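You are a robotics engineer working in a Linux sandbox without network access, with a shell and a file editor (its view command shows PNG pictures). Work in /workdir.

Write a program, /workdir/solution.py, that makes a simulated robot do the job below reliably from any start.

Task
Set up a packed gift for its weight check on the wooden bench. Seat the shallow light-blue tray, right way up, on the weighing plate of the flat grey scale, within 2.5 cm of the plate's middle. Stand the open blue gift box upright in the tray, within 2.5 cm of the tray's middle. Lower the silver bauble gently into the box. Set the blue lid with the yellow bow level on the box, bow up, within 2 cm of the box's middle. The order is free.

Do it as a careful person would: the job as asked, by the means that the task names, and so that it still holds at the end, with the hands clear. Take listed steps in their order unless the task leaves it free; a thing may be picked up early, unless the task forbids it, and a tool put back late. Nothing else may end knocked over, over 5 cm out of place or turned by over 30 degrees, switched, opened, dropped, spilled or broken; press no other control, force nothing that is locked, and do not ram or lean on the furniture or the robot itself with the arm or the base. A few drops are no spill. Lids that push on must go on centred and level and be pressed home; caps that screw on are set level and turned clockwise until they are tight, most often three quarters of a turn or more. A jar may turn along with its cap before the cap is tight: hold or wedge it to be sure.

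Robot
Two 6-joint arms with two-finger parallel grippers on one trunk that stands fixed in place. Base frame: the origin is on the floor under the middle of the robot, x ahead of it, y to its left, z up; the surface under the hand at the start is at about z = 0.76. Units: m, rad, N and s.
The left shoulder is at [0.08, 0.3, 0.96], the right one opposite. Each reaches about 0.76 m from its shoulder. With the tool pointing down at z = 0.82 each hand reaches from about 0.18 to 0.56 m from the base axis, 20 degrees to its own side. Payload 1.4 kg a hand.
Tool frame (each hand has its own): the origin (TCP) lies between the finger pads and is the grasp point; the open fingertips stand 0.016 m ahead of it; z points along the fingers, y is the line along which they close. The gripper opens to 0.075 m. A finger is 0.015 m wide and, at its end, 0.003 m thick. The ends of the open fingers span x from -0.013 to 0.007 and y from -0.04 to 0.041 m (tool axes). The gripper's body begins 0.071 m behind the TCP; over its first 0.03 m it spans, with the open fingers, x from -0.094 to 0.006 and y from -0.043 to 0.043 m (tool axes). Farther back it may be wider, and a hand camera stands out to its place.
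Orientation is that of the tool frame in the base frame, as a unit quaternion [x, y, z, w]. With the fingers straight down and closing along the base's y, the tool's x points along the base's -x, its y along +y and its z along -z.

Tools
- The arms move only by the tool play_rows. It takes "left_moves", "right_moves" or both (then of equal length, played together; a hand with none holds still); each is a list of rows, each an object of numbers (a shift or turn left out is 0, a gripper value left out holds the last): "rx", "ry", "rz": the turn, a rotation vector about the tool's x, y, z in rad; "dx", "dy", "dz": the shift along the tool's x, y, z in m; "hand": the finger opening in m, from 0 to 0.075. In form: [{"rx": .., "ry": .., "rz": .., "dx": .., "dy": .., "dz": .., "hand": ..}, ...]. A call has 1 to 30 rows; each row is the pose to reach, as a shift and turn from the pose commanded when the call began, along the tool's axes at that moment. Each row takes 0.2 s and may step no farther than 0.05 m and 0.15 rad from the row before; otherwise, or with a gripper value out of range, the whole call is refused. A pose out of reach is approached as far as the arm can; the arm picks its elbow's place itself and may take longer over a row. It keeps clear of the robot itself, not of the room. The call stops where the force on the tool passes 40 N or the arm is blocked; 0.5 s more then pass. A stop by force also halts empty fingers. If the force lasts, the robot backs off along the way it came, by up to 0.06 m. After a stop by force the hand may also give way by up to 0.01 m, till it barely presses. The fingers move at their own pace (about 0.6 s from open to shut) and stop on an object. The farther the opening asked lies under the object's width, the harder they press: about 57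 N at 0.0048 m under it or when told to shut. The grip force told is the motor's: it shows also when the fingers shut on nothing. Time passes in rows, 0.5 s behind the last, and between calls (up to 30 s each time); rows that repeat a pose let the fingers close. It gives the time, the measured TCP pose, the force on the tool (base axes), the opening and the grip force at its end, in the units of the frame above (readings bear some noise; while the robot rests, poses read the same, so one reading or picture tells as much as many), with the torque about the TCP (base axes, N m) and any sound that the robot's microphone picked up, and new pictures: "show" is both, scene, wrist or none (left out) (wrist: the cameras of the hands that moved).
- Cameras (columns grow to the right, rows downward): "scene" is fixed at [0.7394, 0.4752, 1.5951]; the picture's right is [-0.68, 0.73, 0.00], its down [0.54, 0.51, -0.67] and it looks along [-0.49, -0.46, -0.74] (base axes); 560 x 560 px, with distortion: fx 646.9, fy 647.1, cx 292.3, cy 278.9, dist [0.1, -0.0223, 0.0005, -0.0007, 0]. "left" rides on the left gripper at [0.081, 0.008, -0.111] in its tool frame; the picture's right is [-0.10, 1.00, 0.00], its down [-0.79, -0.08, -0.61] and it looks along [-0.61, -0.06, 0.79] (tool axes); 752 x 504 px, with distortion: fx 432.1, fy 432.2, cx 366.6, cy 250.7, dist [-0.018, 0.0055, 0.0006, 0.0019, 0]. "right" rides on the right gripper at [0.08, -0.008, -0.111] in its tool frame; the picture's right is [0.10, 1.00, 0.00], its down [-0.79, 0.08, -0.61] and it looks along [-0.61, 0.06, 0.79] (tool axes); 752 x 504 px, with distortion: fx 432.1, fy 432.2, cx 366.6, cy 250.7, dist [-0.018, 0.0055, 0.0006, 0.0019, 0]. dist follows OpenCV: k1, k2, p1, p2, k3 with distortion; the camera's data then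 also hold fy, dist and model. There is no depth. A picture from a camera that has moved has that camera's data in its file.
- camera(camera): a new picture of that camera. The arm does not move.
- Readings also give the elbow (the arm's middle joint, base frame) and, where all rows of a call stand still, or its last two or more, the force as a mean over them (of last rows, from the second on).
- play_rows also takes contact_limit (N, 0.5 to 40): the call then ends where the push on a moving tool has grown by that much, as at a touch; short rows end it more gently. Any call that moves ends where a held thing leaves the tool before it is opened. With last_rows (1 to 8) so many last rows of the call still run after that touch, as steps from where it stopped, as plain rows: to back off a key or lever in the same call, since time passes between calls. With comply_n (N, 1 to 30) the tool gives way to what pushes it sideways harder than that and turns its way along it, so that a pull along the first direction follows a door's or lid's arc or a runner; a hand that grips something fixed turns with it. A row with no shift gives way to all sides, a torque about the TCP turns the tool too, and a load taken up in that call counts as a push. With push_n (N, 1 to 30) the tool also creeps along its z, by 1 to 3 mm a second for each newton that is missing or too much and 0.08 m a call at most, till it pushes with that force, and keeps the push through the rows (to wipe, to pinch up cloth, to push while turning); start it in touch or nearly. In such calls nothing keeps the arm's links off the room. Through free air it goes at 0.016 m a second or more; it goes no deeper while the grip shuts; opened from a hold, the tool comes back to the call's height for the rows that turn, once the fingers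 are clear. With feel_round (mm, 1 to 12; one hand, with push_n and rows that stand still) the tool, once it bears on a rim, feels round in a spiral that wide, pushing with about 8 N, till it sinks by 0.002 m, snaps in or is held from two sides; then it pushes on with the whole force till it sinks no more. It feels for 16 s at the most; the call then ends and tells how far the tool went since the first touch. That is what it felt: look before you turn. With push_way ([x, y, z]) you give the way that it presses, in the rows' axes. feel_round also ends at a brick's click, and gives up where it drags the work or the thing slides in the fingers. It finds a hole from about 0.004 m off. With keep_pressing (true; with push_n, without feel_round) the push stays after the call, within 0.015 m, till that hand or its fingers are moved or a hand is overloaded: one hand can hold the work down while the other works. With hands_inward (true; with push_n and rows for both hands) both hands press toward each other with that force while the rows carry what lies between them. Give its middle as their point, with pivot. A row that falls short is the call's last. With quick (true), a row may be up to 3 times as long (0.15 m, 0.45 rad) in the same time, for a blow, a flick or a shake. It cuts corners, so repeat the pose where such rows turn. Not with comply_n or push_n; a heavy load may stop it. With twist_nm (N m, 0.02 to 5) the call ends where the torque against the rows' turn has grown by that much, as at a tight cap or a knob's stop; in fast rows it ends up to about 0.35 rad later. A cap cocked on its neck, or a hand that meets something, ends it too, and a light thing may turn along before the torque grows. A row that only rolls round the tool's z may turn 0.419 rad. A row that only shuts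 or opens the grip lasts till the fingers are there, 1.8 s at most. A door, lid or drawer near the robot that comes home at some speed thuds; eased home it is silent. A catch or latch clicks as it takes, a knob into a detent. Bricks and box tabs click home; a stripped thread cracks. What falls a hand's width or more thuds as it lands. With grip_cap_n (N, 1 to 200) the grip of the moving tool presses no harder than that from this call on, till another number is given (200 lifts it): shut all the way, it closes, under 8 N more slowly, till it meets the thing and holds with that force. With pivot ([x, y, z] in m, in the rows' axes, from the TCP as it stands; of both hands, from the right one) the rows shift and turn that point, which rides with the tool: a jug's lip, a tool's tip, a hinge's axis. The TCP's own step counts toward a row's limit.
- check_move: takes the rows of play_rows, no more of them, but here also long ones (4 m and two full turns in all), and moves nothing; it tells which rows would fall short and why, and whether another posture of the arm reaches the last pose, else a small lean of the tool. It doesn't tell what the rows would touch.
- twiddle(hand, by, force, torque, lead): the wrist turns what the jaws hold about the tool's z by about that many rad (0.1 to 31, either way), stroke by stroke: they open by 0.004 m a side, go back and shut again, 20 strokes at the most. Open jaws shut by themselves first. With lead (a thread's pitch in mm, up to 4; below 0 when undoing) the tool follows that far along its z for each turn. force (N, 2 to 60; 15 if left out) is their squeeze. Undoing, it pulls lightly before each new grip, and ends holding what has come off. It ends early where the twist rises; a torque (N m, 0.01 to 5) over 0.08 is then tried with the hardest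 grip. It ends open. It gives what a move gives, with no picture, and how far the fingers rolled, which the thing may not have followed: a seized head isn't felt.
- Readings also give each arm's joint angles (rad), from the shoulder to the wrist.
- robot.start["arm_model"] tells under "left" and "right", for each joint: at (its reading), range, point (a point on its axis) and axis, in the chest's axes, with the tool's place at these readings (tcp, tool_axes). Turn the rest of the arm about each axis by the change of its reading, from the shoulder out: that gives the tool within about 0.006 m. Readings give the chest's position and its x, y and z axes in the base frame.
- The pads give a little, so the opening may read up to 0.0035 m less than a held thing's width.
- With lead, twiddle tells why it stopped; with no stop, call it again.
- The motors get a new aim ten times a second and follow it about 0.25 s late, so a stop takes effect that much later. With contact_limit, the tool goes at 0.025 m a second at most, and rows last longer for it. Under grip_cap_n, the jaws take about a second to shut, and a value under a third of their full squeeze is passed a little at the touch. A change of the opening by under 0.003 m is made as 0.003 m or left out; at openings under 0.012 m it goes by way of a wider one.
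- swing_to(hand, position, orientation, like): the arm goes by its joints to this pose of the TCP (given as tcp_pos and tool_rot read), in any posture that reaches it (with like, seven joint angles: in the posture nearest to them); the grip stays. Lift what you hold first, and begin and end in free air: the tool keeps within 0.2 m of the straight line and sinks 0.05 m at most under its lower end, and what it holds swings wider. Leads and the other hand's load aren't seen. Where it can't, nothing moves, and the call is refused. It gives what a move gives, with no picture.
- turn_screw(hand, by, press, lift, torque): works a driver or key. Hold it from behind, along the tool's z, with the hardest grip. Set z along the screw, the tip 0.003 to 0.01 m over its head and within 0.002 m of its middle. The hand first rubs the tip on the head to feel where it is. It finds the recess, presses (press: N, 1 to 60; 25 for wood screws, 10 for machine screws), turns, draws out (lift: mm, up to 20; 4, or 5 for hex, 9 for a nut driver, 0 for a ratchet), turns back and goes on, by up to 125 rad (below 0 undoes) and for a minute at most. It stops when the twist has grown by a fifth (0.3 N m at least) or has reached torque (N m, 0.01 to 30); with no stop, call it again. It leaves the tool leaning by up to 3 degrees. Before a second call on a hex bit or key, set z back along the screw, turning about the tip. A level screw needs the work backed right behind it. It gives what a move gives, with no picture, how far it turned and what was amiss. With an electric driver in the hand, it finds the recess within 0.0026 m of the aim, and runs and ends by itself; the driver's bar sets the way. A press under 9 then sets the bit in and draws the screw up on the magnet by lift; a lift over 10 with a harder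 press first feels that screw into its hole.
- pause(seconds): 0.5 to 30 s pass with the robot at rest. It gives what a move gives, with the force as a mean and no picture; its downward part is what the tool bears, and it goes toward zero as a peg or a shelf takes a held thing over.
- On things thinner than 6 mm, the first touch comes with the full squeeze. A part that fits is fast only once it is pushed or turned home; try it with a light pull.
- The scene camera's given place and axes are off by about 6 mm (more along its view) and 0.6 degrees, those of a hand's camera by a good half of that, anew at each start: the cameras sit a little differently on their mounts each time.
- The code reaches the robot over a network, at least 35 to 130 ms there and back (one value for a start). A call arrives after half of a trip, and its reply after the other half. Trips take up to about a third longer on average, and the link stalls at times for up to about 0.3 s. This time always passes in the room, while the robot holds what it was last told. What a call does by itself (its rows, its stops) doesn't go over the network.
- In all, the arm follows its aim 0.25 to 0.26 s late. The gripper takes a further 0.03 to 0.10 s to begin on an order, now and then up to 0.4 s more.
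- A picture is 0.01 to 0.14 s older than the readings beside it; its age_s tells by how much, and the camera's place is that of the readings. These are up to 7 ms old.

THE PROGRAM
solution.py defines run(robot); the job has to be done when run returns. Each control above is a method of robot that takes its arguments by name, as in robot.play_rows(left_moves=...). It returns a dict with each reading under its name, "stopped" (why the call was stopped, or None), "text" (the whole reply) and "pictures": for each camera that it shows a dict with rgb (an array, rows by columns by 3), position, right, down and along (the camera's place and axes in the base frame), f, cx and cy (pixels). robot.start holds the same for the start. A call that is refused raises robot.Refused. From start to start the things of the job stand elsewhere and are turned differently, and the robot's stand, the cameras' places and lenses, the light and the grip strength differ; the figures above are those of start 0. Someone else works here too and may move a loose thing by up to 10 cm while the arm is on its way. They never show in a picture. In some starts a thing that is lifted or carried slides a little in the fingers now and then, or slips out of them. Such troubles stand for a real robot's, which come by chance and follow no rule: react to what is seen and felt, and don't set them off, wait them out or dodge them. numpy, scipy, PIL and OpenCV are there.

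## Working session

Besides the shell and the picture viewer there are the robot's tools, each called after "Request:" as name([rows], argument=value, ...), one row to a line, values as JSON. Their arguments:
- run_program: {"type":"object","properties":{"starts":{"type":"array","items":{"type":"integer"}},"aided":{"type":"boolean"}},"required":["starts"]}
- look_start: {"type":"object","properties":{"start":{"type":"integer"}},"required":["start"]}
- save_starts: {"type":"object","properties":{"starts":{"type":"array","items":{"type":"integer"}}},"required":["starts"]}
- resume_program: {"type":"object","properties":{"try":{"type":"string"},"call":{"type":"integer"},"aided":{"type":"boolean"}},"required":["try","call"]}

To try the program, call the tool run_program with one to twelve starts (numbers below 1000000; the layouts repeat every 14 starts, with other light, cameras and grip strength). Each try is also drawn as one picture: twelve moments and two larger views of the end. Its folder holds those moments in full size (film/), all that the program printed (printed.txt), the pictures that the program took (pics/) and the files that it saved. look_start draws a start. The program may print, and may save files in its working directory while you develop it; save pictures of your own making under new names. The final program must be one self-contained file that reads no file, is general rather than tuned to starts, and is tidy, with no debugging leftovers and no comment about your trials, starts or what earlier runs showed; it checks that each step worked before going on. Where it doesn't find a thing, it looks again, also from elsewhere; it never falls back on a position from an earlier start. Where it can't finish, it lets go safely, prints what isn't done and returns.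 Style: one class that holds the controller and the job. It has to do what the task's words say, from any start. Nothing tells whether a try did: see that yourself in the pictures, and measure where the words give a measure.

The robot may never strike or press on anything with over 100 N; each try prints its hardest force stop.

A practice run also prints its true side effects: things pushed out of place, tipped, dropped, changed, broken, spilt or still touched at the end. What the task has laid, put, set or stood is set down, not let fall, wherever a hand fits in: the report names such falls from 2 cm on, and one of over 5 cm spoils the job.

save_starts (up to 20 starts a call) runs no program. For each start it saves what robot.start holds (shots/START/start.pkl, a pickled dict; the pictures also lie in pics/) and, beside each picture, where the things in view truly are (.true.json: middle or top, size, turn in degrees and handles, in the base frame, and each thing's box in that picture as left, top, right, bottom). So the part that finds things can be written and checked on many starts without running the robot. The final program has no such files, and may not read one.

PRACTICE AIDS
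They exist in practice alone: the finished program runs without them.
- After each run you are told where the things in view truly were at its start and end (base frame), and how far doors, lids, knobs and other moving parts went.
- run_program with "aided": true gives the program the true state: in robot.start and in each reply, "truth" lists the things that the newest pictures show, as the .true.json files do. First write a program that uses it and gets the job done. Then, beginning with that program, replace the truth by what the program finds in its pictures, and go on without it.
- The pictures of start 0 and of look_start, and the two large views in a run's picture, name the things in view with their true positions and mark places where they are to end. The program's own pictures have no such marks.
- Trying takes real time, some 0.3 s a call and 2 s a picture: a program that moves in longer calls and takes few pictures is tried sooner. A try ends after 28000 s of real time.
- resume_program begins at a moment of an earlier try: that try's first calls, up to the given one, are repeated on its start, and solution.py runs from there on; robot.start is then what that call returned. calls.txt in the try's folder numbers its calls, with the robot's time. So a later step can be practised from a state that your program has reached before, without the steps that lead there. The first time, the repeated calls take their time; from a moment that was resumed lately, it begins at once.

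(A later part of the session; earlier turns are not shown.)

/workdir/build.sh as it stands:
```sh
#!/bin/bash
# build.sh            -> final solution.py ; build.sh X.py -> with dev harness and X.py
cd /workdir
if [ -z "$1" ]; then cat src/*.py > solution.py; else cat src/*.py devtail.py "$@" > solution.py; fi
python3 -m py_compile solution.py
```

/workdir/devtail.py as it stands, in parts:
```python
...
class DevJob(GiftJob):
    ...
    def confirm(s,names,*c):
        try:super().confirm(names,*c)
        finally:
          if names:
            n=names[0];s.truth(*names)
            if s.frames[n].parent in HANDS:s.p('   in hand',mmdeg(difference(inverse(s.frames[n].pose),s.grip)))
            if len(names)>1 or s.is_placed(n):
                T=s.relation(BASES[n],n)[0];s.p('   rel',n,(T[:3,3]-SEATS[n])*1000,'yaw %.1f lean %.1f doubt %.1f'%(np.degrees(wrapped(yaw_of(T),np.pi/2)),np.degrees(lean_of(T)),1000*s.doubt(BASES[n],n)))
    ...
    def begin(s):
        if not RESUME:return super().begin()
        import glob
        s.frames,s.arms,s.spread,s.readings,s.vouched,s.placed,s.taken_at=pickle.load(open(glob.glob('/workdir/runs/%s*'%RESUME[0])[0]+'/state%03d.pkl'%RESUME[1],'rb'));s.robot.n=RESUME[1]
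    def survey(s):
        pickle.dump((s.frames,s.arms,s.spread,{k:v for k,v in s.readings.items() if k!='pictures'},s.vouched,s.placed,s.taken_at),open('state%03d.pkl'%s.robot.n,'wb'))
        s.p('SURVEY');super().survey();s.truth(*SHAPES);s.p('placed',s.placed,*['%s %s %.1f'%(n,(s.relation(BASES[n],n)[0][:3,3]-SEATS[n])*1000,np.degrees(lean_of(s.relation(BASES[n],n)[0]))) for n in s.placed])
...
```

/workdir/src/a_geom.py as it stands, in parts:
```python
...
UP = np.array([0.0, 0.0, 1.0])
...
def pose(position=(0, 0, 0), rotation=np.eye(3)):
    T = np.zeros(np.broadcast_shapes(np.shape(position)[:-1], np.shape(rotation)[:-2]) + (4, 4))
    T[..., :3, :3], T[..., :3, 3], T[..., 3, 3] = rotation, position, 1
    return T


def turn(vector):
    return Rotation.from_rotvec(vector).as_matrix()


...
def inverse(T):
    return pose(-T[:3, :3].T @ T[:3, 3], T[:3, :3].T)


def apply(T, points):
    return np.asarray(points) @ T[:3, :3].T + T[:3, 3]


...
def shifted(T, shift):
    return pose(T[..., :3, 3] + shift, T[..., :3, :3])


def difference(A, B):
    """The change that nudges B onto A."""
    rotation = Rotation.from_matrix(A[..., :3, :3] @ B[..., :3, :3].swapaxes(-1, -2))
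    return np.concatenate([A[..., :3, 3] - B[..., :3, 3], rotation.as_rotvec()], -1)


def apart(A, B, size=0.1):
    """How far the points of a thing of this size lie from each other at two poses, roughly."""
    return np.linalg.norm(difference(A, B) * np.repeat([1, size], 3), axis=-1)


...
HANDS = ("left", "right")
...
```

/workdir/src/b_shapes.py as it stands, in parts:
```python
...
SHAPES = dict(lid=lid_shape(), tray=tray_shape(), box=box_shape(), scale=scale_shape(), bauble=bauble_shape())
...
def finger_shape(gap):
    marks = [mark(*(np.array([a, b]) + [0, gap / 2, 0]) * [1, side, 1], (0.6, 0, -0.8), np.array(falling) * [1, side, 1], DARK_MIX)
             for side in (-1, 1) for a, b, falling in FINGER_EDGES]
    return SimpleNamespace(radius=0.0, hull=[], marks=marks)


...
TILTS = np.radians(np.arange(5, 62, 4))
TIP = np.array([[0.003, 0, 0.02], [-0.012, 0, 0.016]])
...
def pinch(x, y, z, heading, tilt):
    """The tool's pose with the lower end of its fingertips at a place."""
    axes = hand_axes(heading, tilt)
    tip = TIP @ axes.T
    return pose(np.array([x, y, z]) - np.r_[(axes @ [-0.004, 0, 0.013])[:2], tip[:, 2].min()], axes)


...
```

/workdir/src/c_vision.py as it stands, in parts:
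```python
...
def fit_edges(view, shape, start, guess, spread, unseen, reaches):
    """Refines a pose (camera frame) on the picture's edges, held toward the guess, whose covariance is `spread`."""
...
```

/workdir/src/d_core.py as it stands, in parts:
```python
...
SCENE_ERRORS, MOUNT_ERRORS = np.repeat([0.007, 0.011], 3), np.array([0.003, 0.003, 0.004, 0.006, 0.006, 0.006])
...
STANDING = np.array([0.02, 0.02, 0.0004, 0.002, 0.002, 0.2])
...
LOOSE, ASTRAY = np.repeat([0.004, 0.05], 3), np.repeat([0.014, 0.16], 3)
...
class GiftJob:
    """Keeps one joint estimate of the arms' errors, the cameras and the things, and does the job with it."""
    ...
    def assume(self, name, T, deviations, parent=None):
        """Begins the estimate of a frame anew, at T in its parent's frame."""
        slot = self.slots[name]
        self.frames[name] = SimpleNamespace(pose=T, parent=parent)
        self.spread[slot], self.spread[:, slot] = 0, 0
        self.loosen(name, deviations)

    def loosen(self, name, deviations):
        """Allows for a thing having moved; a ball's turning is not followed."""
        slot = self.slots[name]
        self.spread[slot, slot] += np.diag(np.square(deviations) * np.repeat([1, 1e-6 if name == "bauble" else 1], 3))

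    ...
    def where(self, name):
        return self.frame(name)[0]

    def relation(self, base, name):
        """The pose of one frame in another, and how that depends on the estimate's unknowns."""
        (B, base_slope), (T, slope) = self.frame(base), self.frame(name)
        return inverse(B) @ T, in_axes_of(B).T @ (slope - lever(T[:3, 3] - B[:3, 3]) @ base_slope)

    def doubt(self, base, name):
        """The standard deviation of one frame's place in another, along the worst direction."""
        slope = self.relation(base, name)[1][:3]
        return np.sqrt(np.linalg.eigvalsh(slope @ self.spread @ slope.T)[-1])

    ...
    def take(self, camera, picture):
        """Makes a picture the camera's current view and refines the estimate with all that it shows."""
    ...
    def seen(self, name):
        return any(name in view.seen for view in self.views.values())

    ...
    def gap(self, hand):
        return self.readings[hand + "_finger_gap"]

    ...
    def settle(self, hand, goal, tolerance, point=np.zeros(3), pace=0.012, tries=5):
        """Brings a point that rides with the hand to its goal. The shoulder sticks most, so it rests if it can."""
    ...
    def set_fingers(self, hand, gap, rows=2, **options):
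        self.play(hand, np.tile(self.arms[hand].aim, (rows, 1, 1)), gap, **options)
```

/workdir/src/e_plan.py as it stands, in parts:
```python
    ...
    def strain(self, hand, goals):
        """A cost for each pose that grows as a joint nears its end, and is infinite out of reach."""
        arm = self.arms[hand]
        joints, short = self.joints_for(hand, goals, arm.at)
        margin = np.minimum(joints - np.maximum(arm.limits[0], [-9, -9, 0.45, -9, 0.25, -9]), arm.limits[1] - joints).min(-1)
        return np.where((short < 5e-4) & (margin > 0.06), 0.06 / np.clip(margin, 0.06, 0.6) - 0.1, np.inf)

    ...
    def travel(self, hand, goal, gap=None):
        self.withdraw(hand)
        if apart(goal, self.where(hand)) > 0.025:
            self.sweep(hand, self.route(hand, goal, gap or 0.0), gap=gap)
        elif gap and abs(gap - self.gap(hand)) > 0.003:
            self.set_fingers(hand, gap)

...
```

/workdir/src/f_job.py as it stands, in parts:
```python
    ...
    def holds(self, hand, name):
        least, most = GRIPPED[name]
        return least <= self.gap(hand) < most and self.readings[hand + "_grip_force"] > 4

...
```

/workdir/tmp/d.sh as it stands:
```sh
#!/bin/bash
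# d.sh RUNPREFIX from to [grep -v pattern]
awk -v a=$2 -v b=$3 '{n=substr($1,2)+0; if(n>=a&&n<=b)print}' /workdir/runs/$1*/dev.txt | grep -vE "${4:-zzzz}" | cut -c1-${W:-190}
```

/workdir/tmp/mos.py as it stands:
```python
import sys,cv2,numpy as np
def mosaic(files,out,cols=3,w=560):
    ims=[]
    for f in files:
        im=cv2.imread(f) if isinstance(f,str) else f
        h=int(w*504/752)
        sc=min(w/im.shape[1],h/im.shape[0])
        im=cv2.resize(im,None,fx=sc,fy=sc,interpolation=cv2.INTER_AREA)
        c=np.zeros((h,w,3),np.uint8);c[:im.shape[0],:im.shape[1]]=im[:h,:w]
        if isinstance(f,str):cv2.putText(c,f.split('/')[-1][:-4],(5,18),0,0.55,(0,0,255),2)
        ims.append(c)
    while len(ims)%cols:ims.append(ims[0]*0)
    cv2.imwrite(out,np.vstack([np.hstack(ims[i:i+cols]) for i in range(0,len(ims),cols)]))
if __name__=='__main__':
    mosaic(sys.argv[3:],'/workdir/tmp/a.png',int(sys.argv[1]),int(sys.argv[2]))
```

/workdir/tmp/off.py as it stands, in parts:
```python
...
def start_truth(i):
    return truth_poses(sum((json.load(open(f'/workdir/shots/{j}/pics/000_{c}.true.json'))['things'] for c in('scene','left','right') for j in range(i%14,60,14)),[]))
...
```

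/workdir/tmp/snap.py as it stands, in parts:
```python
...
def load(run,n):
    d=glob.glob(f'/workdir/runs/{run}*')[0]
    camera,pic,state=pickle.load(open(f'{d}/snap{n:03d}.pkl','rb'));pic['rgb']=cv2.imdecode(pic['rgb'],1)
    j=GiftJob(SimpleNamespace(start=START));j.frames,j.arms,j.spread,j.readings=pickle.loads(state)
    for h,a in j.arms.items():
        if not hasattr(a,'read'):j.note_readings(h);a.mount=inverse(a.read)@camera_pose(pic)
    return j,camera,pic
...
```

View /workdir/tmp/a.png

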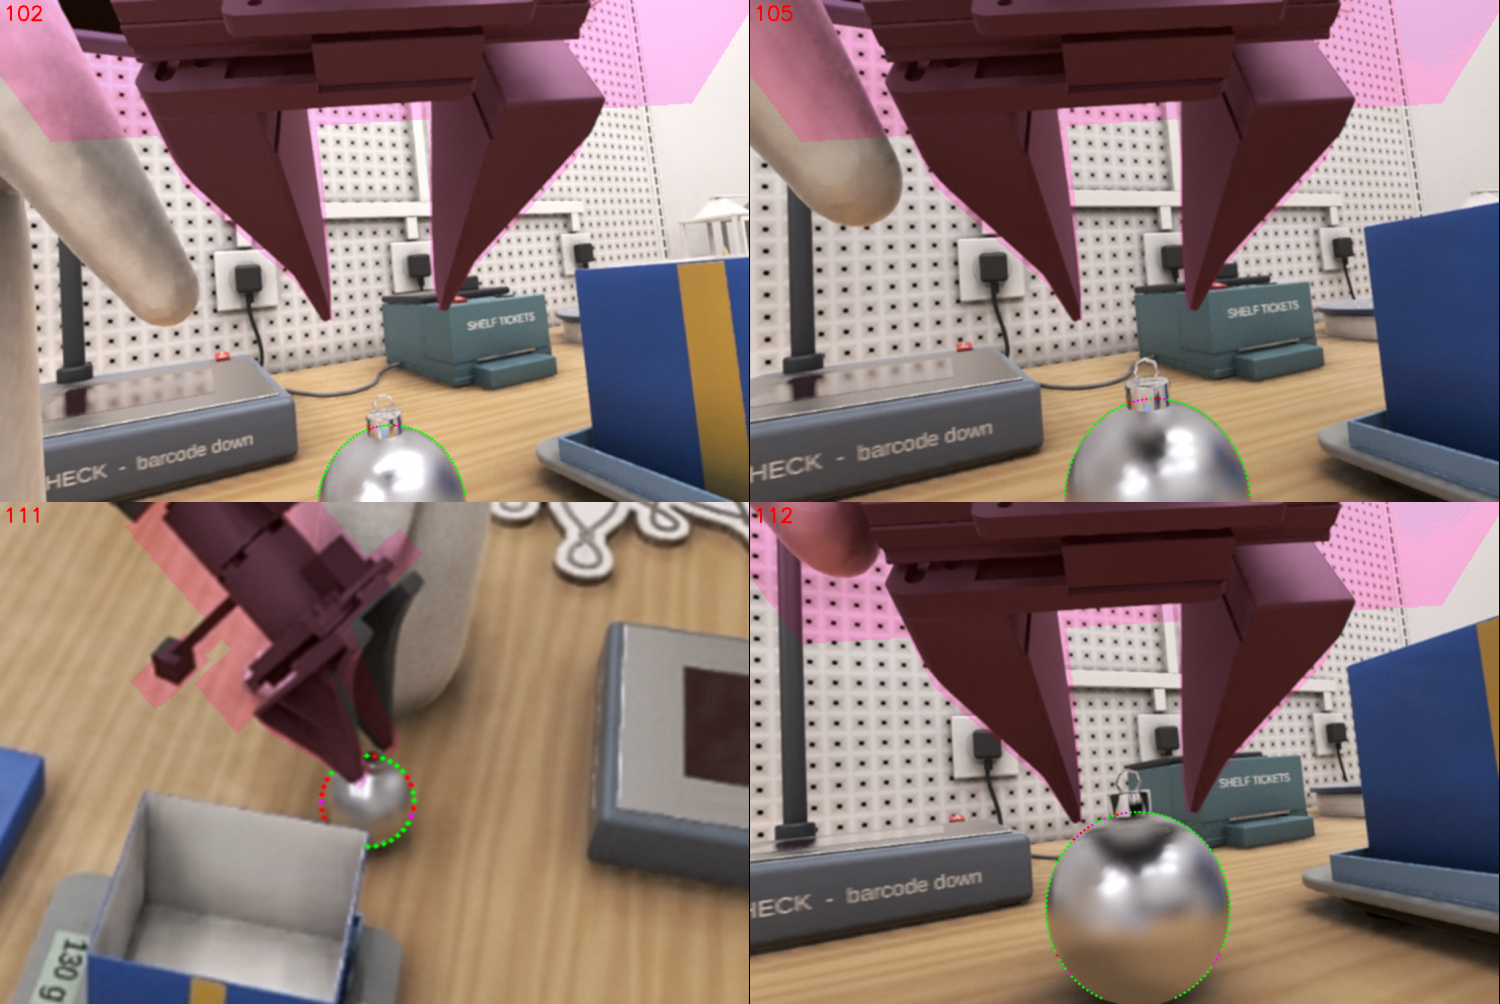

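```bash
cd /workdir && W=200 tmp/d.sh 014_start10 0 231 "look|truth" | sed -n 1,200p; cat tmp/off.py; python3 - <<'E'
exec(open('/workdir/tmp/off.py').read())
import json
for i in range(14):
    TP=start_truth(i);print(i,{n:(T[:2,3]*1000).round().astype(int).tolist() for n,T in TP.items()})
E
```

```text
#0 seek scale True [640.6 -15.9 760. ] ['scene', 'right']
#0 seek box True [ 545.4 -278.1  760. ] ['scene', 'right']
#0 seek tray True [437.1 248.8 760. ] ['scene', 'left']
#0 seek lid True [405.3 -39.8 759.9] ['scene', 'right']
#0 seek bauble True [710.2 176.8 790. ] ['scene']
#0 SURVEY
#1 glide right 163 to [ 270. -270.  980.] top 980 err [-0.6 -0.6 -0.7  0.1  0.2 -0.1] F [0.4, -0.7, -2.0] gap 0.0749
#2 glide left 169 to [270. 270. 980.] top 980 err [-1.4 -0.2 -0.6 -0.   0.  -0.1] F [0.4, 0.0, -2.6] gap 0.0749
#5 placed set()
#5 PLAN tray left tilt 41 hd 0>0 at [-12.  83.] c0.81
#6 glide left 204 to [394. 329. 835.] top 972 err [ 1.2  0.8  0.1  0.2 -0.3 -0. ] F [-3.8, -0.1, 0.7] gap 0.0244
#8 seek_near tray False
#8 SAY Trouble: the tray is not where it was.
#8 SURVEY
#9 glide left 208 to [270. 270. 980.] top 980 err [-0.1 -0.8 -1.2  0.1 -0.1 -0.1] F [-1.8, 2.6, -1.3] gap 0.0749
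#12 seek tray True [455.4 329.4 760.1] ['scene', 'left', 'right']
#12 placed set()
#12 PLAN tray left tilt 41 hd 1>0 at [-12.  83.] c1.07
#14 glide left 256 to [416. 412. 835.] top 978 err [-0.   0.7  2.9  0.3  0.   0.1] F [-0.9, 0.5, 0.6] gap 0.0241
#17 glide left 38 to [441. 413. 805.] top 836 err [ 0.7  1.   0.4  0.1 -0.2  0.1] F [-4.1, -0.2, -0.1] gap 0.0241
#17 settle 1 calls miss 1.3
#20 glide left 25 to [441. 413. 780.] top 805 err [-1.3 -1.8 -0.6 -0.1 -0.1 -0. ] F [-2.8, -0.7, 2.0] gap 0.0241
#23 settle 4 calls miss 1.2
#26 fingers left 0.0 {'grip_cap_n': 25} -> 0.001 26.2 
#27 glide left 20 to [441. 412. 800.] top 800 err [-3.4 -1.4 -4.  -0.2  0.7  0. ] F [-0.5, 0.7, -3.4] gap 0.001
#29    in hand [ 0.8 -0.5 -1.5  0.4  0.5  0.4]
#31 glide left 396 to [634.  67. 819.] top 857 err [-3.6  2.4 -3.   0.5  0.6 -0.3] F [-4.9, 1.4, 0.5] gap 0.001
#34 settle 1 calls miss 1.7
#36    in hand [ 0.  -1.2 -1.9  0.3  0.7  0. ]
#40 settle 4 calls miss 1.5
#42    in hand [-0.8 -1.5 -2.1  0.1  0.7  0.1]
#43 glide left 11 to [635.  65. 806.] top 817 err [-2.6  2.1 -2.9  0.4  0.6  0.2] F [-6.5, 4.0, 0.3] gap 0.001
#47 settle 5 calls miss 2.5
#49    in hand [ 0.1 -1.8 -2.2  0.1  0.7  0. ]
#49    rel tray [ 0.6 -9.1  7.2] yaw -0.2 lean 0.5 doubt 1.3
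#50 glide left 10 to [635.  66. 794.] top 803 err [ 1.3 -1.5  2.7 -0.1 -0.3  0.1] F [-5.6, 3.1, 1.6] gap 0.001
#51 fingers left 0.014 {} -> 0.0142 0.1 
#52 glide left 25 to [638.  63. 821.] top 821 err [ 1.3 -2.1  0.2 -0.4 -0.6 -0.1] F [4.0, -1.4, -1.3] gap 0.0142
#54 SURVEY
#56 glide left 456 to [270. 270. 980.] top 980 err [ 1.  -3.  -0.5  0.   0.1  0.2] F [-2.3, -0.5, -1.7] gap 0.0749
#59 placed {'tray'} tray [ 1.6 -6.   0.1] 0.2
#59 PLAN box right tilt 49 hd -16>0 at [-12. -63.] c0.89
#60 glide right 250 to [ 488. -329.  913.] top 986 err [ 0.1  2.  -2.4  0.1  0.8  0.6] F [-2.8, -0.9, -0.1] gap 0.036
#63 glide right 46 to [ 520. -338.  887.] top 915 err [ 0.8  0.  -1.  -0.1 -0.   0. ] F [-4.1, 0.9, 0.6] gap 0.036
#63 settle 1 calls miss 1.0
#66 glide right 42 to [ 519. -337.  845.] top 886 err [ 0.1 -0.7 -0.5  0.  -0.2 -0.1] F [-1.0, 0.5, 1.7] gap 0.036
#66 settle 1 calls miss 0.8
#69 fingers right 0.0 {'grip_cap_n': 25} -> 0.0026 26.4 
#70 glide right 20 to [ 519. -337.  865.] top 865 err [-3.9  0.2 -3.9 -0.   1.   0.1] F [-1.2, 0.3, -4.3] gap 0.0026
#72    in hand [-0.3 -0.5  0.4 -0.1 -0.1  0.2]
#74 glide right 286 to [635. -81. 899.] top 906 err [-3.7 -2.3 -4.2 -0.8  0.8 -0.3] F [0.7, 1.4, 0.8] gap 0.0026
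#78 glide left 290 to [514. 118. 940.] top 980 err [ 0.9  0.7  1.4  0.1 -0.3  0.5] F [-4.6, 1.6, -2.0] gap 0.0749
#80    in hand [-0.  -0.3  1.4 -0.4 -0.2 -0.2]
#80    rel box [-5.6 -0.4 26.4] yaw 0.2 lean 5.7 doubt 0.5
#83 settle 3 calls miss 1.2
#85    in hand [ 0.7  0.1  1.9 -0.4 -0.3 -0.2]
#86 glide right 22 to [634. -79. 877.] top 899 err [-0.1 -0.2 -0.2 -0.   0.4 -0.2] F [-3.2, -1.2, 1.0] gap 0.0026
#86 settle 1 calls miss 0.7
#88    in hand [ 1.4  0.3  1.5 -0.4 -0.2 -0.1]
#89 glide right 11 to [623. -78. 877.] top 877 err [ 0.3 -1.1  0.3  0.1  0.1  0. ] F [1.4, 0.0, -0.2] gap 0.0026
#91 glide right 19 to [635. -78. 868.] top 877 err [ 0.3  0.2  1.   0.3 -0.5  0.1] F [-6.8, -1.7, -0.2] gap 0.0026
#93    in hand [-0.3 -0.7  1.9 -0.4 -0.4 -0.3]
#93    rel box [2.4 0.2 2.1] yaw 0.2 lean 0.8 doubt 0.7
#93 FIT_IN box True
#94 glide right 5 to [634. -80. 865.] top 869 err [-0.1  0.5  2.2  0.2  0.   0. ] F [-5.8, -1.4, -0.5] gap 0.0026
#95 fingers right 0.022 {} -> 0.0215 0.0 
#96 glide right 40 to [636. -78. 909.] top 909 err [ 3.1  2.3  2.5  0.5 -1.1  0.1] F [0.4, 0.5, -1.8] gap 0.0215
#98 SURVEY
#100 glide left 297 to [270. 270. 980.] top 980 err [-1.1 -2.5 -1.9 -0.5  0.1 -0.1] F [-2.0, -1.2, -2.9] gap 0.0749
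#102 glide right 428 to [ 270. -270.  980.] top 980 err [ 2.   0.9  1.2  0.3 -0.5 -0.3] F [-2.4, 0.4, -2.6] gap 0.0749
#105 placed {'box', 'tray'} box [ 1.1  2.3 -0.4] 0.0 tray [ 1.5 -8.4  0.4] 0.1
#105 PLAN bauble left tilt 49 hd -19>-19 at [-12.   4.] c1.88
#107 glide left 417 to [666. 194. 890.] top 979 err [ 1.5  4.3  3.4  0.4 -0.3  0.4] F [-6.8, -0.5, -1.3] gap 0.036
#110 glide left 43 to [694. 184. 863.] top 894 err [ 1.5  0.3  2.9 -0.4 -0.7 -0.1] F [-7.9, 1.8, 0.1] gap 0.036
#111 settle 2 calls miss 1.1
#114 glide left 29 to [694. 184. 835.] top 864 err [ 4.9 -3.5  9.8 -0.4 -1.6 -0.2] F [-4.0, 0.2, 1.9] gap 0.036
#118 settle 5 calls miss 3.6
#125 settle 5 calls miss 3.0
#132 settle 5 calls miss 2.9
#134 SAY Trouble: the left hand does not come to the bauble.
#134 SURVEY
#135 glide left 30 to [694. 181. 865.] top 865 err [-0.1  3.6 -5.2  0.1  0.2  0.4] F [1.2, -0.5, -4.0] gap 0.036
#137 glide left 452 to [270. 270. 980.] top 980 err [ 0.5  6.  -2.9  0.4 -0.6  0.7] F [-1.9, -2.4, -2.1] gap 0.0749
#140 placed {'box', 'tray'} box [ 1.1  2.1 -0.4] 0.1 tray [ 1.5 -8.5  0.4] 0.1
#140 PLAN bauble left tilt 49 hd -19>-19 at [-12.   4.] c2.17
#142 glide left 417 to [666. 194. 890.] top 977 err [ 0.3 -1.4 -0.8  0.5  0.3  0.2] F [-3.2, -0.3, -0.1] gap 0.036
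#145 glide left 40 to [695. 184. 863.] top 890 err [ 0.4  0.3  1.3  0.  -0.3 -0. ] F [-8.0, 0.8, 0.6] gap 0.036
#145 settle 1 calls miss 0.9
#148 glide left 30 to [695. 184. 835.] top 865 err [ 2.   0.3  3.  -0.2 -0.7 -0.2] F [1.5, 0.0, 1.3] gap 0.036
#152 settle 5 calls miss 1.3
#155 fingers left 0.0 {'grip_cap_n': 15} -> 0.0139 10.1 
#156 glide left 20 to [696. 185. 855.] top 855 err [-1.4 -0.7 -3.9  0.   0.3 -0.2] F [-0.1, 0.8, -2.9] gap 0.0139
#158    in hand [ 0.4 -0.1 -0.4  0.  -0.7  0. ]
#159 glide left 235 to [642. -15. 962.] top 975 err [-1.1 -1.2  0.3 -0.2 -0.2 -0.3] F [-1.7, 1.6, 1.0] gap 0.0139
#162 settle 1 calls miss 1.3
#164    in hand [ 1.1 -1.2 -0.6  0.  -0.7  0. ]
#165 glide left 93 to [649. -20. 871.] top 962 err [-0.4 -1.1 -0.8 -0.3  0.1 -0. ] F [-8.7, 5.0, -1.6] gap 0.0139
#165 settle 1 calls miss 1.5
#168 glide left 13 to [649. -20. 857.] top 870 err [ 2.3 -0.5  1.6 -0.  -0.2  0.2] F [-0.3, 0.6, 1.2] gap 0.0139
#169 fingers left 0.026 {} -> 0.0257 0.0 
#170 glide left 50 to [651. -20. 906.] top 906 err [-0.1 -1.2 -0.5 -0.2 -0.3 -0. ] F [-4.7, 3.3, -0.3] gap 0.0257
#172 SURVEY
#174 glide left 489 to [270. 270. 980.] top 980 err [ 0.2 -0.1  0.2  0.   0.2  0.2] F [-1.3, -1.3, -1.8] gap 0.0749
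#177 seek bauble False  []
#179 glide right 306 to [518. -93. 952.] top 984 err [-1.8  0.1  1.1 -0.2  0.3 -0.1] F [-4.8, -2.0, -0.8] gap 0.0749
#182 glide right 307 to [ 270. -270.  980.] top 980 err [ 1.   0.4 -0.6  0.3 -0.4 -0.1] F [-2.3, 0.6, -2.9] gap 0.0749
#182 placed {'box', 'tray', 'bauble'} box [ 1.1  2.1 -0.3] 0.0 tray [ 1.5 -8.6  0.4] 0.1 bauble [-15.5 -30.3   0.2] 0.0
#182 PLAN lid right tilt 53 hd 68>0 at [-13.   0.] c1.59
#183 glide right 273 to [388. -82. 860.] top 979 err [ 2.5 -0.5  1.3  0.1 -0.3 -0.2] F [-3.4, -0.5, 0.4] gap 0.0459
#186 glide right 41 to [400. -53. 836.] top 862 err [ 0.7  0.6  0.9 -0.1 -0.5  0.1] F [-3.3, -2.4, 0.2] gap 0.0459
#186 settle 1 calls miss 1.1
#189 glide right 31 to [400. -53. 806.] top 837 err [-2.6  0.  -1.9  0.3  0.4  0.3] F [-1.3, -0.3, 1.9] gap 0.0459
#192 settle 4 calls miss 0.7
#195 fingers right 0.0 {'grip_cap_n': 25} -> 0.0175 23.4 
#196 glide right 20 to [399. -52. 826.] top 826 err [-1.3 -0.2 -1.1 -0.2  0.5  0.1] F [-0.3, 0.5, -3.2] gap 0.0175
#198    in hand [ 2.1 -0.8 -0.6  0.6  0.2  6.9]
#200 glide right 282 to [618. -29. 960.] top 962 err [-2.   0.6 -0.2 -0.1 -0.   0.3] F [-2.6, -0.3, 0.3] gap 0.0175
#203 glide left 266 to [492. 138. 979.] top 981 err [ 0.6 -0.4  1.6  0.3 -0.1  0.2] F [-4.9, 0.1, -1.2] gap 0.0749
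#205    in hand [ 1.2 -3.4  2.1  0.3 -7.8  7.8]
#205    rel lid [-5.9 16.8 59.9] yaw -0.4 lean 7.5 doubt 0.5
#206 glide right 12 to [621. -32. 958.] top 959 err [-0.3 -0.6 -2.2 -0.3  0.3 -0.1] F [4.4, 3.5, -0.5] gap 0.0175
#206 settle 1 calls miss 1.5
#208    in hand [ 0.2 -1.8  1.8  0.3 -7.7  8. ]
#209 glide right 24 to [620. -31. 932.] top 956 err [ 0.9 -1.   0.6  0.3  0.3 -0.1] F [-0.9, 0.4, 3.2] gap 0.0175
#209 settle 1 calls miss 0.9
#211    in hand [ -0.5  -1.5   1.3   0.7 -10.1   7.9]
#212 glide right 6 to [619. -30. 932.] top 933 err [ 0.5  1.2  3.  -0.1  0.1  0.3] F [3.9, 1.8, -1.0] gap 0.0175
#213 settle 2 calls miss 0.9
#215    in hand [ -0.2  -1.9   1.6   0.6 -10.4   7.9]
#216 glide right 13 to [628. -22. 932.] top 932 err [-0.3 -1.  -3.  -0.3  0.4 -0. ] F [-4.7, -3.2, -0.4] gap 0.0175
#218 glide right 27 to [637. -13. 913.] top 929 err [ 0.4  0.2 -2.4  0.3  0.  -0.3] F [-5.4, -3.8, -0.3] gap 0.0175
#220    in hand [ -0.2   0.1   2.2   0.3 -10.2   8. ]
#220 FIT_IN lid True
#221 glide right 12 to [638. -13. 898.] top 911 err [ 0.4  0.8  2.   0.1 -0.3  0.2] F [0.4, -0.1, 1.2] gap 0.0175
#222 fingers right 0.036 {} -> 0.0363 0.1 
#223 glide right 29 to [639. -12. 929.] top 929 err [ 1.7  0.3 -0.7  0.3 -0.4 -0. ] F [-0.4, 0.3, -2.5] gap 0.0363
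#225 SURVEY
#226 glide left 270 to [270. 270. 980.] top 983 err [-2.  -2.3 -0.6 -0.4 -0.2  0.2] F [-1.2, -1.0, -1.9] gap 0.0749
#228 glide right 464 to [ 270. -270.  980.] top 980 err [ 1.5  1.2 -1.1 -0.1 -0.3 -0.1] F [-2.8, 0.1, -1.7] gap 0.0749
#231 placed {'lid', 'box', 'tray', 'bauble'} lid [ 0.3 -1.4 -0.1] 0.0 box [ 0.8  3.  -0.1] 0.4 tray [-1.2 -2.7  0.8] 0.4 bauble [-15.  -31.4  -0. ] 0.0
#231 SAY The gift is packed and stands on the scale.
import time,sys,pickle,json,numpy as np,cv2,glob
sys.path.insert(0,'/workdir/tmp')
from mos import mosaic
np.set_printoptions(precision=2,suppress=True,linewidth=200)
exec(compile(''.join(open(f).read() for f in sorted(glob.glob('/workdir/src/*.py'))),'all','exec'))
NAMES={'weighing tray':'tray','gift box':'box','box lid':'lid','parcel scale':'scale','round bauble':'bauble'}
def truth_poses(truth):
    out={}
    for t in truth:
        if t['name'] in NAMES and 'centre' in t:
            n=NAMES[t['name']];c=t['centre']
            out[n]=flat_pose(c[0],c[1],t['foot_top_z'][0]+(0.03 if n=='bauble' else 0),np.radians(t['yaw']))
    return out
def start_truth(i):
    return truth_poses(sum((json.load(open(f'/workdir/shots/{j}/pics/000_{c}.true.json'))['things'] for c in('scene','left','right') for j in range(i%14,60,14)),[]))
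def start_job(i):
    s=pickle.load(open(f'/workdir/shots/{i}/start.pkl','rb'));j=GiftJob(SimpleNamespace(start=s))
    for c in ('scene','left','right'):j.take(c,s['pictures'][c])
    for n in ('scale','box','tray','lid','bauble'):j.seek(n)
    return j
def wire(im,view,pts,sc,col):
    if pts[:,2].min()>0.01:
        cv2.polylines(im,[cv2.convexHull(((project(view,pts)[0]+0.5)*sc).astype(np.int32))],True,col,1,cv2.LINE_AA)
0 {'tray': [324, 339], 'box': [377, -181], 'bauble': [589, 160], 'lid': [291, 76], 'scale': [540, 30]}
1 {'tray': [428, 383], 'box': [388, -212], 'bauble': [612, 198], 'lid': [358, 83], 'scale': [590, 30]}
2 {'tray': [391, 268], 'box': [400, -258], 'bauble': [571, 139], 'lid': [282, -24], 'scale': [540, -20]}
3 {'tray': [329, 240], 'box': [453, -264], 'bauble': [630, 174], 'lid': [380, -12], 'scale': [590, -20]}
4 {'tray': [504, 295], 'box': [556, -221], 'bauble': [711, 164], 'lid': [421, 87], 'scale': [640, -20]}
5 {'tray': [377, 213], 'box': [511, -213], 'bauble': [661, 183], 'lid': [418, 32], 'scale': [640, 30]}
6 {'tray': [348, 265], 'box': [443, -262], 'bauble': [527, 162], 'lid': [367, -65], 'scale': [590, 30]}
7 {'tray': [363, 233], 'box': [537, -223], 'bauble': [696, 167], 'lid': [351, 30], 'scale': [590, 30]}
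8 {'tray': [320, 302], 'box': [455, -180], 'bauble': [611, 193], 'lid': [279, 29], 'scale': [540, 30]}
9 {'tray': [472, 357], 'box': [466, -253], 'bauble': [700, 204], 'lid': [389, -4], 'scale': [640, 30]}
10 {'tray': [436, 245], 'box': [546, -282], 'bauble': [709, 174], 'lid': [406, -44], 'scale': [640, -20]}
11 {'tray': [272, 182], 'box': [612, -202], 'bauble': [598, 136], 'lid': [310, -51], 'scale': [540, -20]}
12 {'tray': [308, 210], 'box': [468, -207], 'bauble': [612, 155], 'lid': [293, -100], 'scale': [540, -20]}
13 {'tray': [351, 275], 'box': [484, -208], 'bauble': [709, 199], 'lid': [371, 34], 'scale': [590, 30]}
```

```bash
cd /workdir && python3 - <<'E'
import cv2,numpy as np
a=cv2.imread('runs/014_start4/pics/131_scene.png');print(a.shape)
b=cv2.imread('runs/014_start4/pics/121_scene.png')
f=lambda a:cv2.resize(a[130:330,330:500],None,fx=5,fy=5,interpolation=cv2.INTER_CUBIC)
cv2.imwrite('tmp/a.png',np.hstack([f(b),f(a)]))
E
```

```text
(560, 560, 3)
```

View /workdir/tmp/a.png

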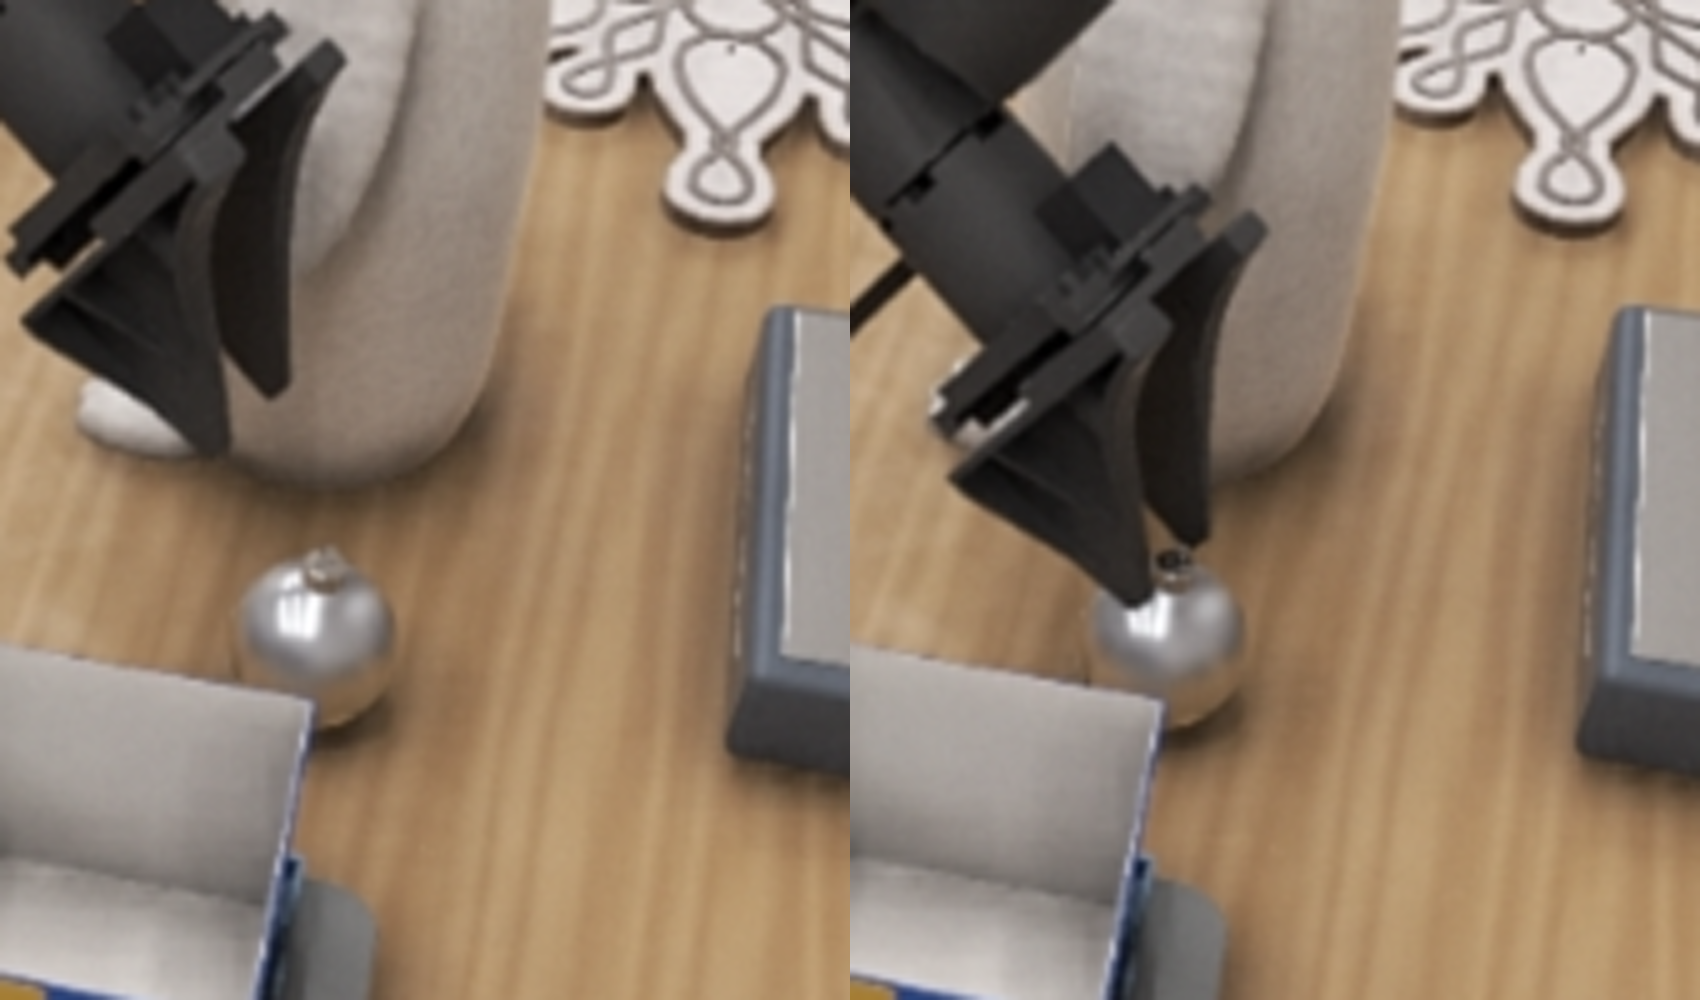

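```bash
cd /workdir && cat > tmp/t20.py <<'E'
exec(open('/workdir/tmp/off.py').read())
for i in (4,10,13,3):
    s=pickle.load(open(f'/workdir/shots/{i}/start.pkl','rb'));j=GiftJob(SimpleNamespace(start=s));TP=start_truth(i)
    for n,T in TP.items():j.assume(n,T,STANDING)
    print('layout',i,'rows heading, cols tilt 29..61')
    for hd in (-30,-20,-10,0,10,20,30):
        G=np.array([pose(TP['bauble'][:3,3])@pinch(0,0,0.03,np.radians(hd),t) for t in TILTS[6:]])
        a=j.strain('left',G);b=j.strain('left',shifted(G,UP*0.028))
        print(hd,np.maximum(a,b))
E
python3 tmp/t20.py; python3 - <<'E'
exec(open('/workdir/tmp/snap.py').read().split("if __name__")[0])
for run,n in (('014_start4',112),('014_start4',105),('014_start10',154),('014_start10',133),('014_start10',158)):
    j,c,p=load(run,n);j.take(c,p);v=j.views[c];v.covered[:]=0
    guess,slope=j.relation(v.camera,c)
    fit=fit_edges(v,finger_shape(j.gap(c)),guess,guess,np.diag(MOUNT_ERRORS**2),lambda T,pl,o:np.zeros_like(o),(6,4,3))
    print(run,n,j.gap(c),fit.good.sum(),fit.edges.total,'tip shift in tool',(apply(inverse(guess)@fit.pose,TIP)-TIP)[0]*1000, 'mount',difference(j.frames[c+'_camera'].pose,j.arms[c].mount)*1000)
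    T=j.relation(c,'bauble')[0];print('  ball in tool',T[:3,3]*1000,'doubt',j.doubt(c,'bauble')*1000, 'hand-ball', (j.where(c)[:3,3]-j.where('bauble')[:3,3])*1000)
    f=v.seen['bauble'];g=j.relation(v.camera,'bauble')[0]
    ff=fit_edges(v,SHAPES['bauble'],g,g,np.eye(6)*0.02**2,lambda T,pl,o:np.zeros_like(o),(4,3,3));print('  free fit',ff.pose[:3,3]*1000,'est',g[:3,3]*1000)
E
```

```text
layout 4 rows heading, cols tilt 29..61
-30 [ inf  inf  inf  inf  inf 0.08 0.02 0.   0.  ]
-20 [ inf  inf  inf  inf 0.25 0.04 0.   0.   0.  ]
-10 [ inf  inf  inf  inf 0.2  0.04 0.   0.   0.  ]
0 [ inf  inf  inf  inf 0.34 0.05 0.01 0.   0.  ]
10 [ inf  inf  inf  inf  inf 0.12 0.03 0.   0.  ]
20 [ inf  inf  inf  inf  inf  inf 0.13 0.04 0.  ]
30 [ inf  inf  inf  inf  inf  inf  inf 0.52 0.1 ]
layout 10 rows heading, cols tilt 29..61
-30 [ inf  inf  inf  inf 0.5  0.06 0.01 0.   0.  ]
-20 [ inf  inf  inf  inf 0.15 0.03 0.   0.   0.  ]
-10 [ inf  inf  inf  inf 0.12 0.02 0.   0.   0.  ]
0 [ inf  inf  inf  inf 0.17 0.03 0.   0.   0.  ]
10 [ inf  inf  inf  inf  inf 0.08 0.02 0.   0.  ]
20 [ inf  inf  inf  inf  inf 0.51 0.07 0.02 0.  ]
30 [ inf  inf  inf  inf  inf  inf  inf 0.18 0.05]
layout 13 rows heading, cols tilt 29..61
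-30 [ inf  inf  inf  inf 0.29 0.05 0.01 0.   0.  ]
-20 [ inf  inf  inf  inf 0.11 0.02 0.   0.   0.  ]
-10 [ inf  inf  inf  inf 0.08 0.01 0.   0.   0.  ]
0 [ inf  inf  inf  inf 0.09 0.02 0.   0.   0.  ]
10 [ inf  inf  inf  inf 0.2  0.04 0.   0.   0.  ]
20 [ inf  inf  inf  inf  inf 0.14 0.03 0.   0.  ]
30 [ inf  inf  inf  inf  inf  inf 0.27 0.07 0.02]
layout 3 rows heading, cols tilt 29..61
-30 [0.1  0.02 0.   0.   0.   0.   0.   0.   0.  ]
-20 [0.07 0.01 0.   0.   0.   0.   0.   0.   0.  ]
-10 [0.07 0.01 0.   0.   0.   0.   0.   0.   0.  ]
0 [0.08 0.01 0.   0.   0.   0.   0.   0.   0.  ]
10 [0.14 0.03 0.   0.   0.   0.   0.   0.   0.  ]
20 [0.52 0.07 0.01 0.   0.   0.   0.   0.   0.  ]
30 [ inf 0.27 0.06 0.02 0.   0.   0.   0.   0.  ]
014_start4 112 0.0359 73 92 tip shift in tool [-0.19 -0.08 -0.91] mount [-4.63 -0.2   1.36 -2.72 -4.07  0.3 ]
  ball in tool [27.41  1.35 34.37] doubt 0.7281930411280054 hand-ball [-13.11   3.84  41.81]
  free fit [ -1.53 -49.64 143.09] est [ -1.69 -49.81 143.54]
014_start4 105 0.0359 73 92 tip shift in tool [-0.12 -0.08 -1.06] mount [-4.63 -0.19  1.36 -2.7  -4.07  0.34]
  ball in tool [53.41 -2.06 50.45] doubt 0.8681866265655307 hand-ball [-11.51   6.53  72.3 ]
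  free fit [ -7.78 -80.14 141.32] est [ -7.67 -79.83 140.48]
014_start10 154 0.036 67 90 tip shift in tool [-0.58 -0.06  0.24] mount [-4.61  1.71  0.73 -0.67 -0.   -0.75]
  ball in tool [27.96 -1.64 39.21] doubt 0.7895567525199718 hand-ball [-10.4    5.23  46.76]
  free fit [ -5.84 -52.81 147.82] est [ -5.78 -52.77 147.63]Traceback (most recent call last):
  File "<stdin>", line 5, in <module>
  File "all", line 1078, in gap
KeyError: 'scene_finger_gap'
```

```bash
cd /workdir && sed -n '1,6p;86,102p' runs/014_start4/calls.txt; ls runs/014_start4/state* runs/014_start3/state*; W=200 tmp/d.sh 014_start3 0 231 "look|truth|glide" | sed -n 1,200p; python3 - <<'E'
exec(open('/workdir/tmp/off.py').read())
M=[]
for i in range(0,40):
    s=pickle.load(open(f'/workdir/shots/{i}/start.pkl','rb'));j=GiftJob(SimpleNamespace(start=s))
    for c in HANDS:j.take(c,s['pictures'][c])
    M.append([difference(j.frames[c+'_camera'].pose,j.arms[c].mount)*1000 for c in HANDS])
print(np.mean(M,0),np.std(M,0))
E
```

```text
1 10.8 s play_rows
2 15.6 s play_rows
3 15.7 s camera
4 16.4 s camera
5 16.6 s camera
6 24.1 s play_rows
86 174.3 s play_rows
87 176.5 s play_rows
88 177.9 s play_rows
89 180.7 s play_rows
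90 180.8 s camera
91 181.3 s camera
92 186.1 s play_rows
93 190.1 s play_rows
94 195.5 s play_rows
95 200.9 s play_rows
96 200.9 s camera
97 201.9 s camera
98 202.4 s camera
99 209.6 s play_rows
100 214.3 s play_rows
101 214.4 s camera
102 215.2 s camera
runs/014_start3/state000.pkl
runs/014_start3/state039.pkl
runs/014_start3/state090.pkl
runs/014_start3/state127.pkl
runs/014_start3/state170.pkl
runs/014_start4/state000.pkl
runs/014_start4/state037.pkl
runs/014_start4/state091.pkl
runs/014_start4/state113.pkl
runs/014_start4/state120.pkl
runs/014_start4/state123.pkl
runs/014_start4/state126.pkl
runs/014_start4/state129.pkl
#0 seek scale True [598.  -28.6 760. ] ['scene', 'right']
#0 seek box True [ 457.9 -271.5  760. ] ['scene', 'right']
#0 seek tray True [335.8 234.2 760. ] ['scene', 'left']
#0 seek lid True [384.6 -18.2 759.7] ['scene', 'right']
#0 seek bauble True [636.6 166.2 790. ] ['scene']
#0 SURVEY
#6 placed set()
#6 PLAN tray left tilt 33 hd -1>-0 at [-10.  84.] c0.86
#11 settle 2 calls miss 2.0
#15 settle 2 calls miss 1.0
#18 fingers left 0.0 {'grip_cap_n': 25} -> 0.0009 57.5 
#21    in hand [ 0.4 -2.1 -1.3  0.5  0.2  0.2]
#27 settle 2 calls miss 1.3
#29    in hand [ 0.3 -0.6  0.2  0.6 -0.2  0.2]
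#30 settle 1 calls miss 0.9
#32    in hand [ 0.3 -0.8 -0.   0.6 -0.2  0.2]
#36 fingers left 0.014 {} -> 0.0139 0.0 
#39 SURVEY
#44 placed {'tray'} tray [ 4.9 -4.6  0.6] 0.2
#44 PLAN box right tilt 29 hd -11>-1 at [-11. -64.] c0.59
#49 settle 2 calls miss 0.8
#52 settle 1 calls miss 0.5
#55 fingers right 0.0 {'grip_cap_n': 25} -> 0.0025 24.5 
#58    in hand [-0.2 -1.1 -2.2  0.  -0.2 -0.2]
#66    in hand [-0.3 -1.1 -2.9  0.4 -0.1 -0.4]
#66    rel box [-9.1 -3.2 27.6] yaw 0.4 lean 6.0 doubt 0.5
#67 settle 1 calls miss 1.7
#69    in hand [ 1.9 -0.4 -2.1  0.3 -0.1 -0.3]
#74 settle 5 calls miss 3.2
#76    in hand [ 0.8 -0.7 -2.1  0.3 -0.3 -0.6]
#78 settle 2 calls miss 1.1
#80    in hand [ 0.7 -0.5 -2.1  0.3 -0.4 -0.6]
#85    in hand [ 1.  -0.9 -2.9  0.3 -0.4 -0.5]
#85    rel box [ 0.6 -0.3  4. ] yaw 0.5 lean 0.7 doubt 0.9
#85 FIT_IN box True
#87 fingers right 0.022 {} -> 0.0217 0.1 
#90 SURVEY
#97 placed {'tray', 'box'} tray [ 4.8 -5.7  0.5] 0.2 box [ 0.1  1.1 -0.5] 0.1
#97 PLAN bauble left tilt 45 hd -21>-21 at [-11.   4.] c1.24
#102 settle 1 calls miss 0.5
#107 settle 3 calls miss 0.7
#110 fingers left 0.0 {'grip_cap_n': 15} -> 0.0139 11.9 
#113    in hand [-0.5 -0.3 -0.8  0.5  0.1  0.5]
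#117 settle 1 calls miss 1.8
#119    in hand [ 0.2  0.7 -0.3  0.5  0.1  0.5]
#120 settle 1 calls miss 1.6
#124 fingers left 0.026 {} -> 0.0257 0.0 
#127 SURVEY
#133 placed {'tray', 'bauble', 'box'} tray [ 4.7 -5.9  0.4] 0.1 bauble [-6.7  1.9  0.2] 0.0 box [ 0.3  1.  -0.4] 0.1
#133 PLAN lid right tilt 45 hd 97>-2 at [-12.   0.] c1.03
#138 settle 1 calls miss 1.5
#141 settle 1 calls miss 0.7
#144 fingers right 0.0 {'grip_cap_n': 25} -> 0.0174 21.6 
#147    in hand [-0.4  0.1 -2.1 -1.1 -0.4  3.7]
#154    in hand [ 1.5 -0.6 -1.3  0.3  0.6  4.3]
#154    rel lid [-7.8 10.6 55.7] yaw -1.6 lean 9.6 doubt 0.5
#155 settle 1 calls miss 1.6
#157    in hand [ 1.5 -0.6 -0.8  0.4  0.5  4.4]
#158 settle 1 calls miss 0.9
#160    in hand [ 1.4 -0.8 -1.1  0.4  0.4  4.6]
#165    in hand [ 0.4  1.3 -2.1  0.1 -0.6  5.1]
#165 FIT_IN lid True
#167 fingers right 0.036 {} -> 0.0363 0.0 
#170 SURVEY
#176 placed {'tray', 'bauble', 'box', 'lid'} tray [ 1.1 -0.8  0.6] 0.2 bauble [-6.7  1.9  0.1] 0.0 box [ 0.  -1.9 -0.2] 0.1 lid [0.2 0.  0. ] 0.0
#176 SAY The gift is packed and stands on the scale.
[[ 0.01 -0.11 -0.12  1.88 -2.96 -0.12]
 [ 0.72  0.25  0.71 -2.45 -2.56  0.15]] [[3.12 2.06 3.02 2.72 2.91 1.82]
 [2.83 1.51 3.24 2.52 2.39 2.11]]
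```

```bash
cd /workdir && cat > tmp/x_pinch.py <<'E'
RESUME=('014_start4',91)
TRIALS=[(57,5,1.5),(57,8,1.5),(57,5,4),(57,11,1),(49,5,1.5),(49,8,3),(49,0,3),(57,2,1.5),(57,0,2),(57,14,1),(57,5,-1),(57,-2,2),(57,-4,2)]
class Exp(DevJob):
    def run(s):
        s.begin();s.survey();hand='left';name='bauble'
        for tilt,df,dh in TRIALS:
            hd=np.radians(5);grip=shifted(pinch(0,0,0.03,hd,np.radians(tilt)),np.array([df*np.cos(hd),df*np.sin(hd),dh])/1000)
            s.frames[name].pose[:3,:3]=np.eye(3)
            above=lambda r,b=0:shifted(s.where(name)@grip@pose((0,0,-b)),UP*r)
            if apart(s.where(hand),above(0))>0.1:
                s.travel(hand,above(0.028,0.04),0.036);s.confirm([name],hand)
            s.settle(hand,above(0.02),0.002);s.set_fingers(hand,0.036);s.confirm([name],hand)
            for _ in range(2):
                s.settle(hand,above(0),0.0008);s.confirm([name],hand)
            e=(s.where(hand)[:3,3]-above(0)[:3,3])*1000;e=turn(-UP*hd)@e+[df,0,dh]
            before=s.where(name)[:3,3].copy()
            s.set_fingers(hand,0.0,6,grip_cap_n=15);s.loosen(name,LOOSE);s.confirm([name],hand)
            print('trial',tilt,df,dh,'actual',e,'gap',s.gap(hand),s.readings[hand+'_grip_force'],'moved',(s.where(name)[:3,3]-before)*1000,[(t['centre'],t['tilt']) for t in s.robot.truth if t['name']=='round bauble'])
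            if not s.holds(hand,name):return
            s.set_fingers(hand,0.036,3);s.loosen(name,LOOSE);s.confirm([name],hand)
def run(robot):
    j=Exp(robot)
    try:j.run()
    except Exception:
        import traceback;print(traceback.format_exc())
E
./build.sh tmp/x_pinch.py
```

```text
(no output)
```

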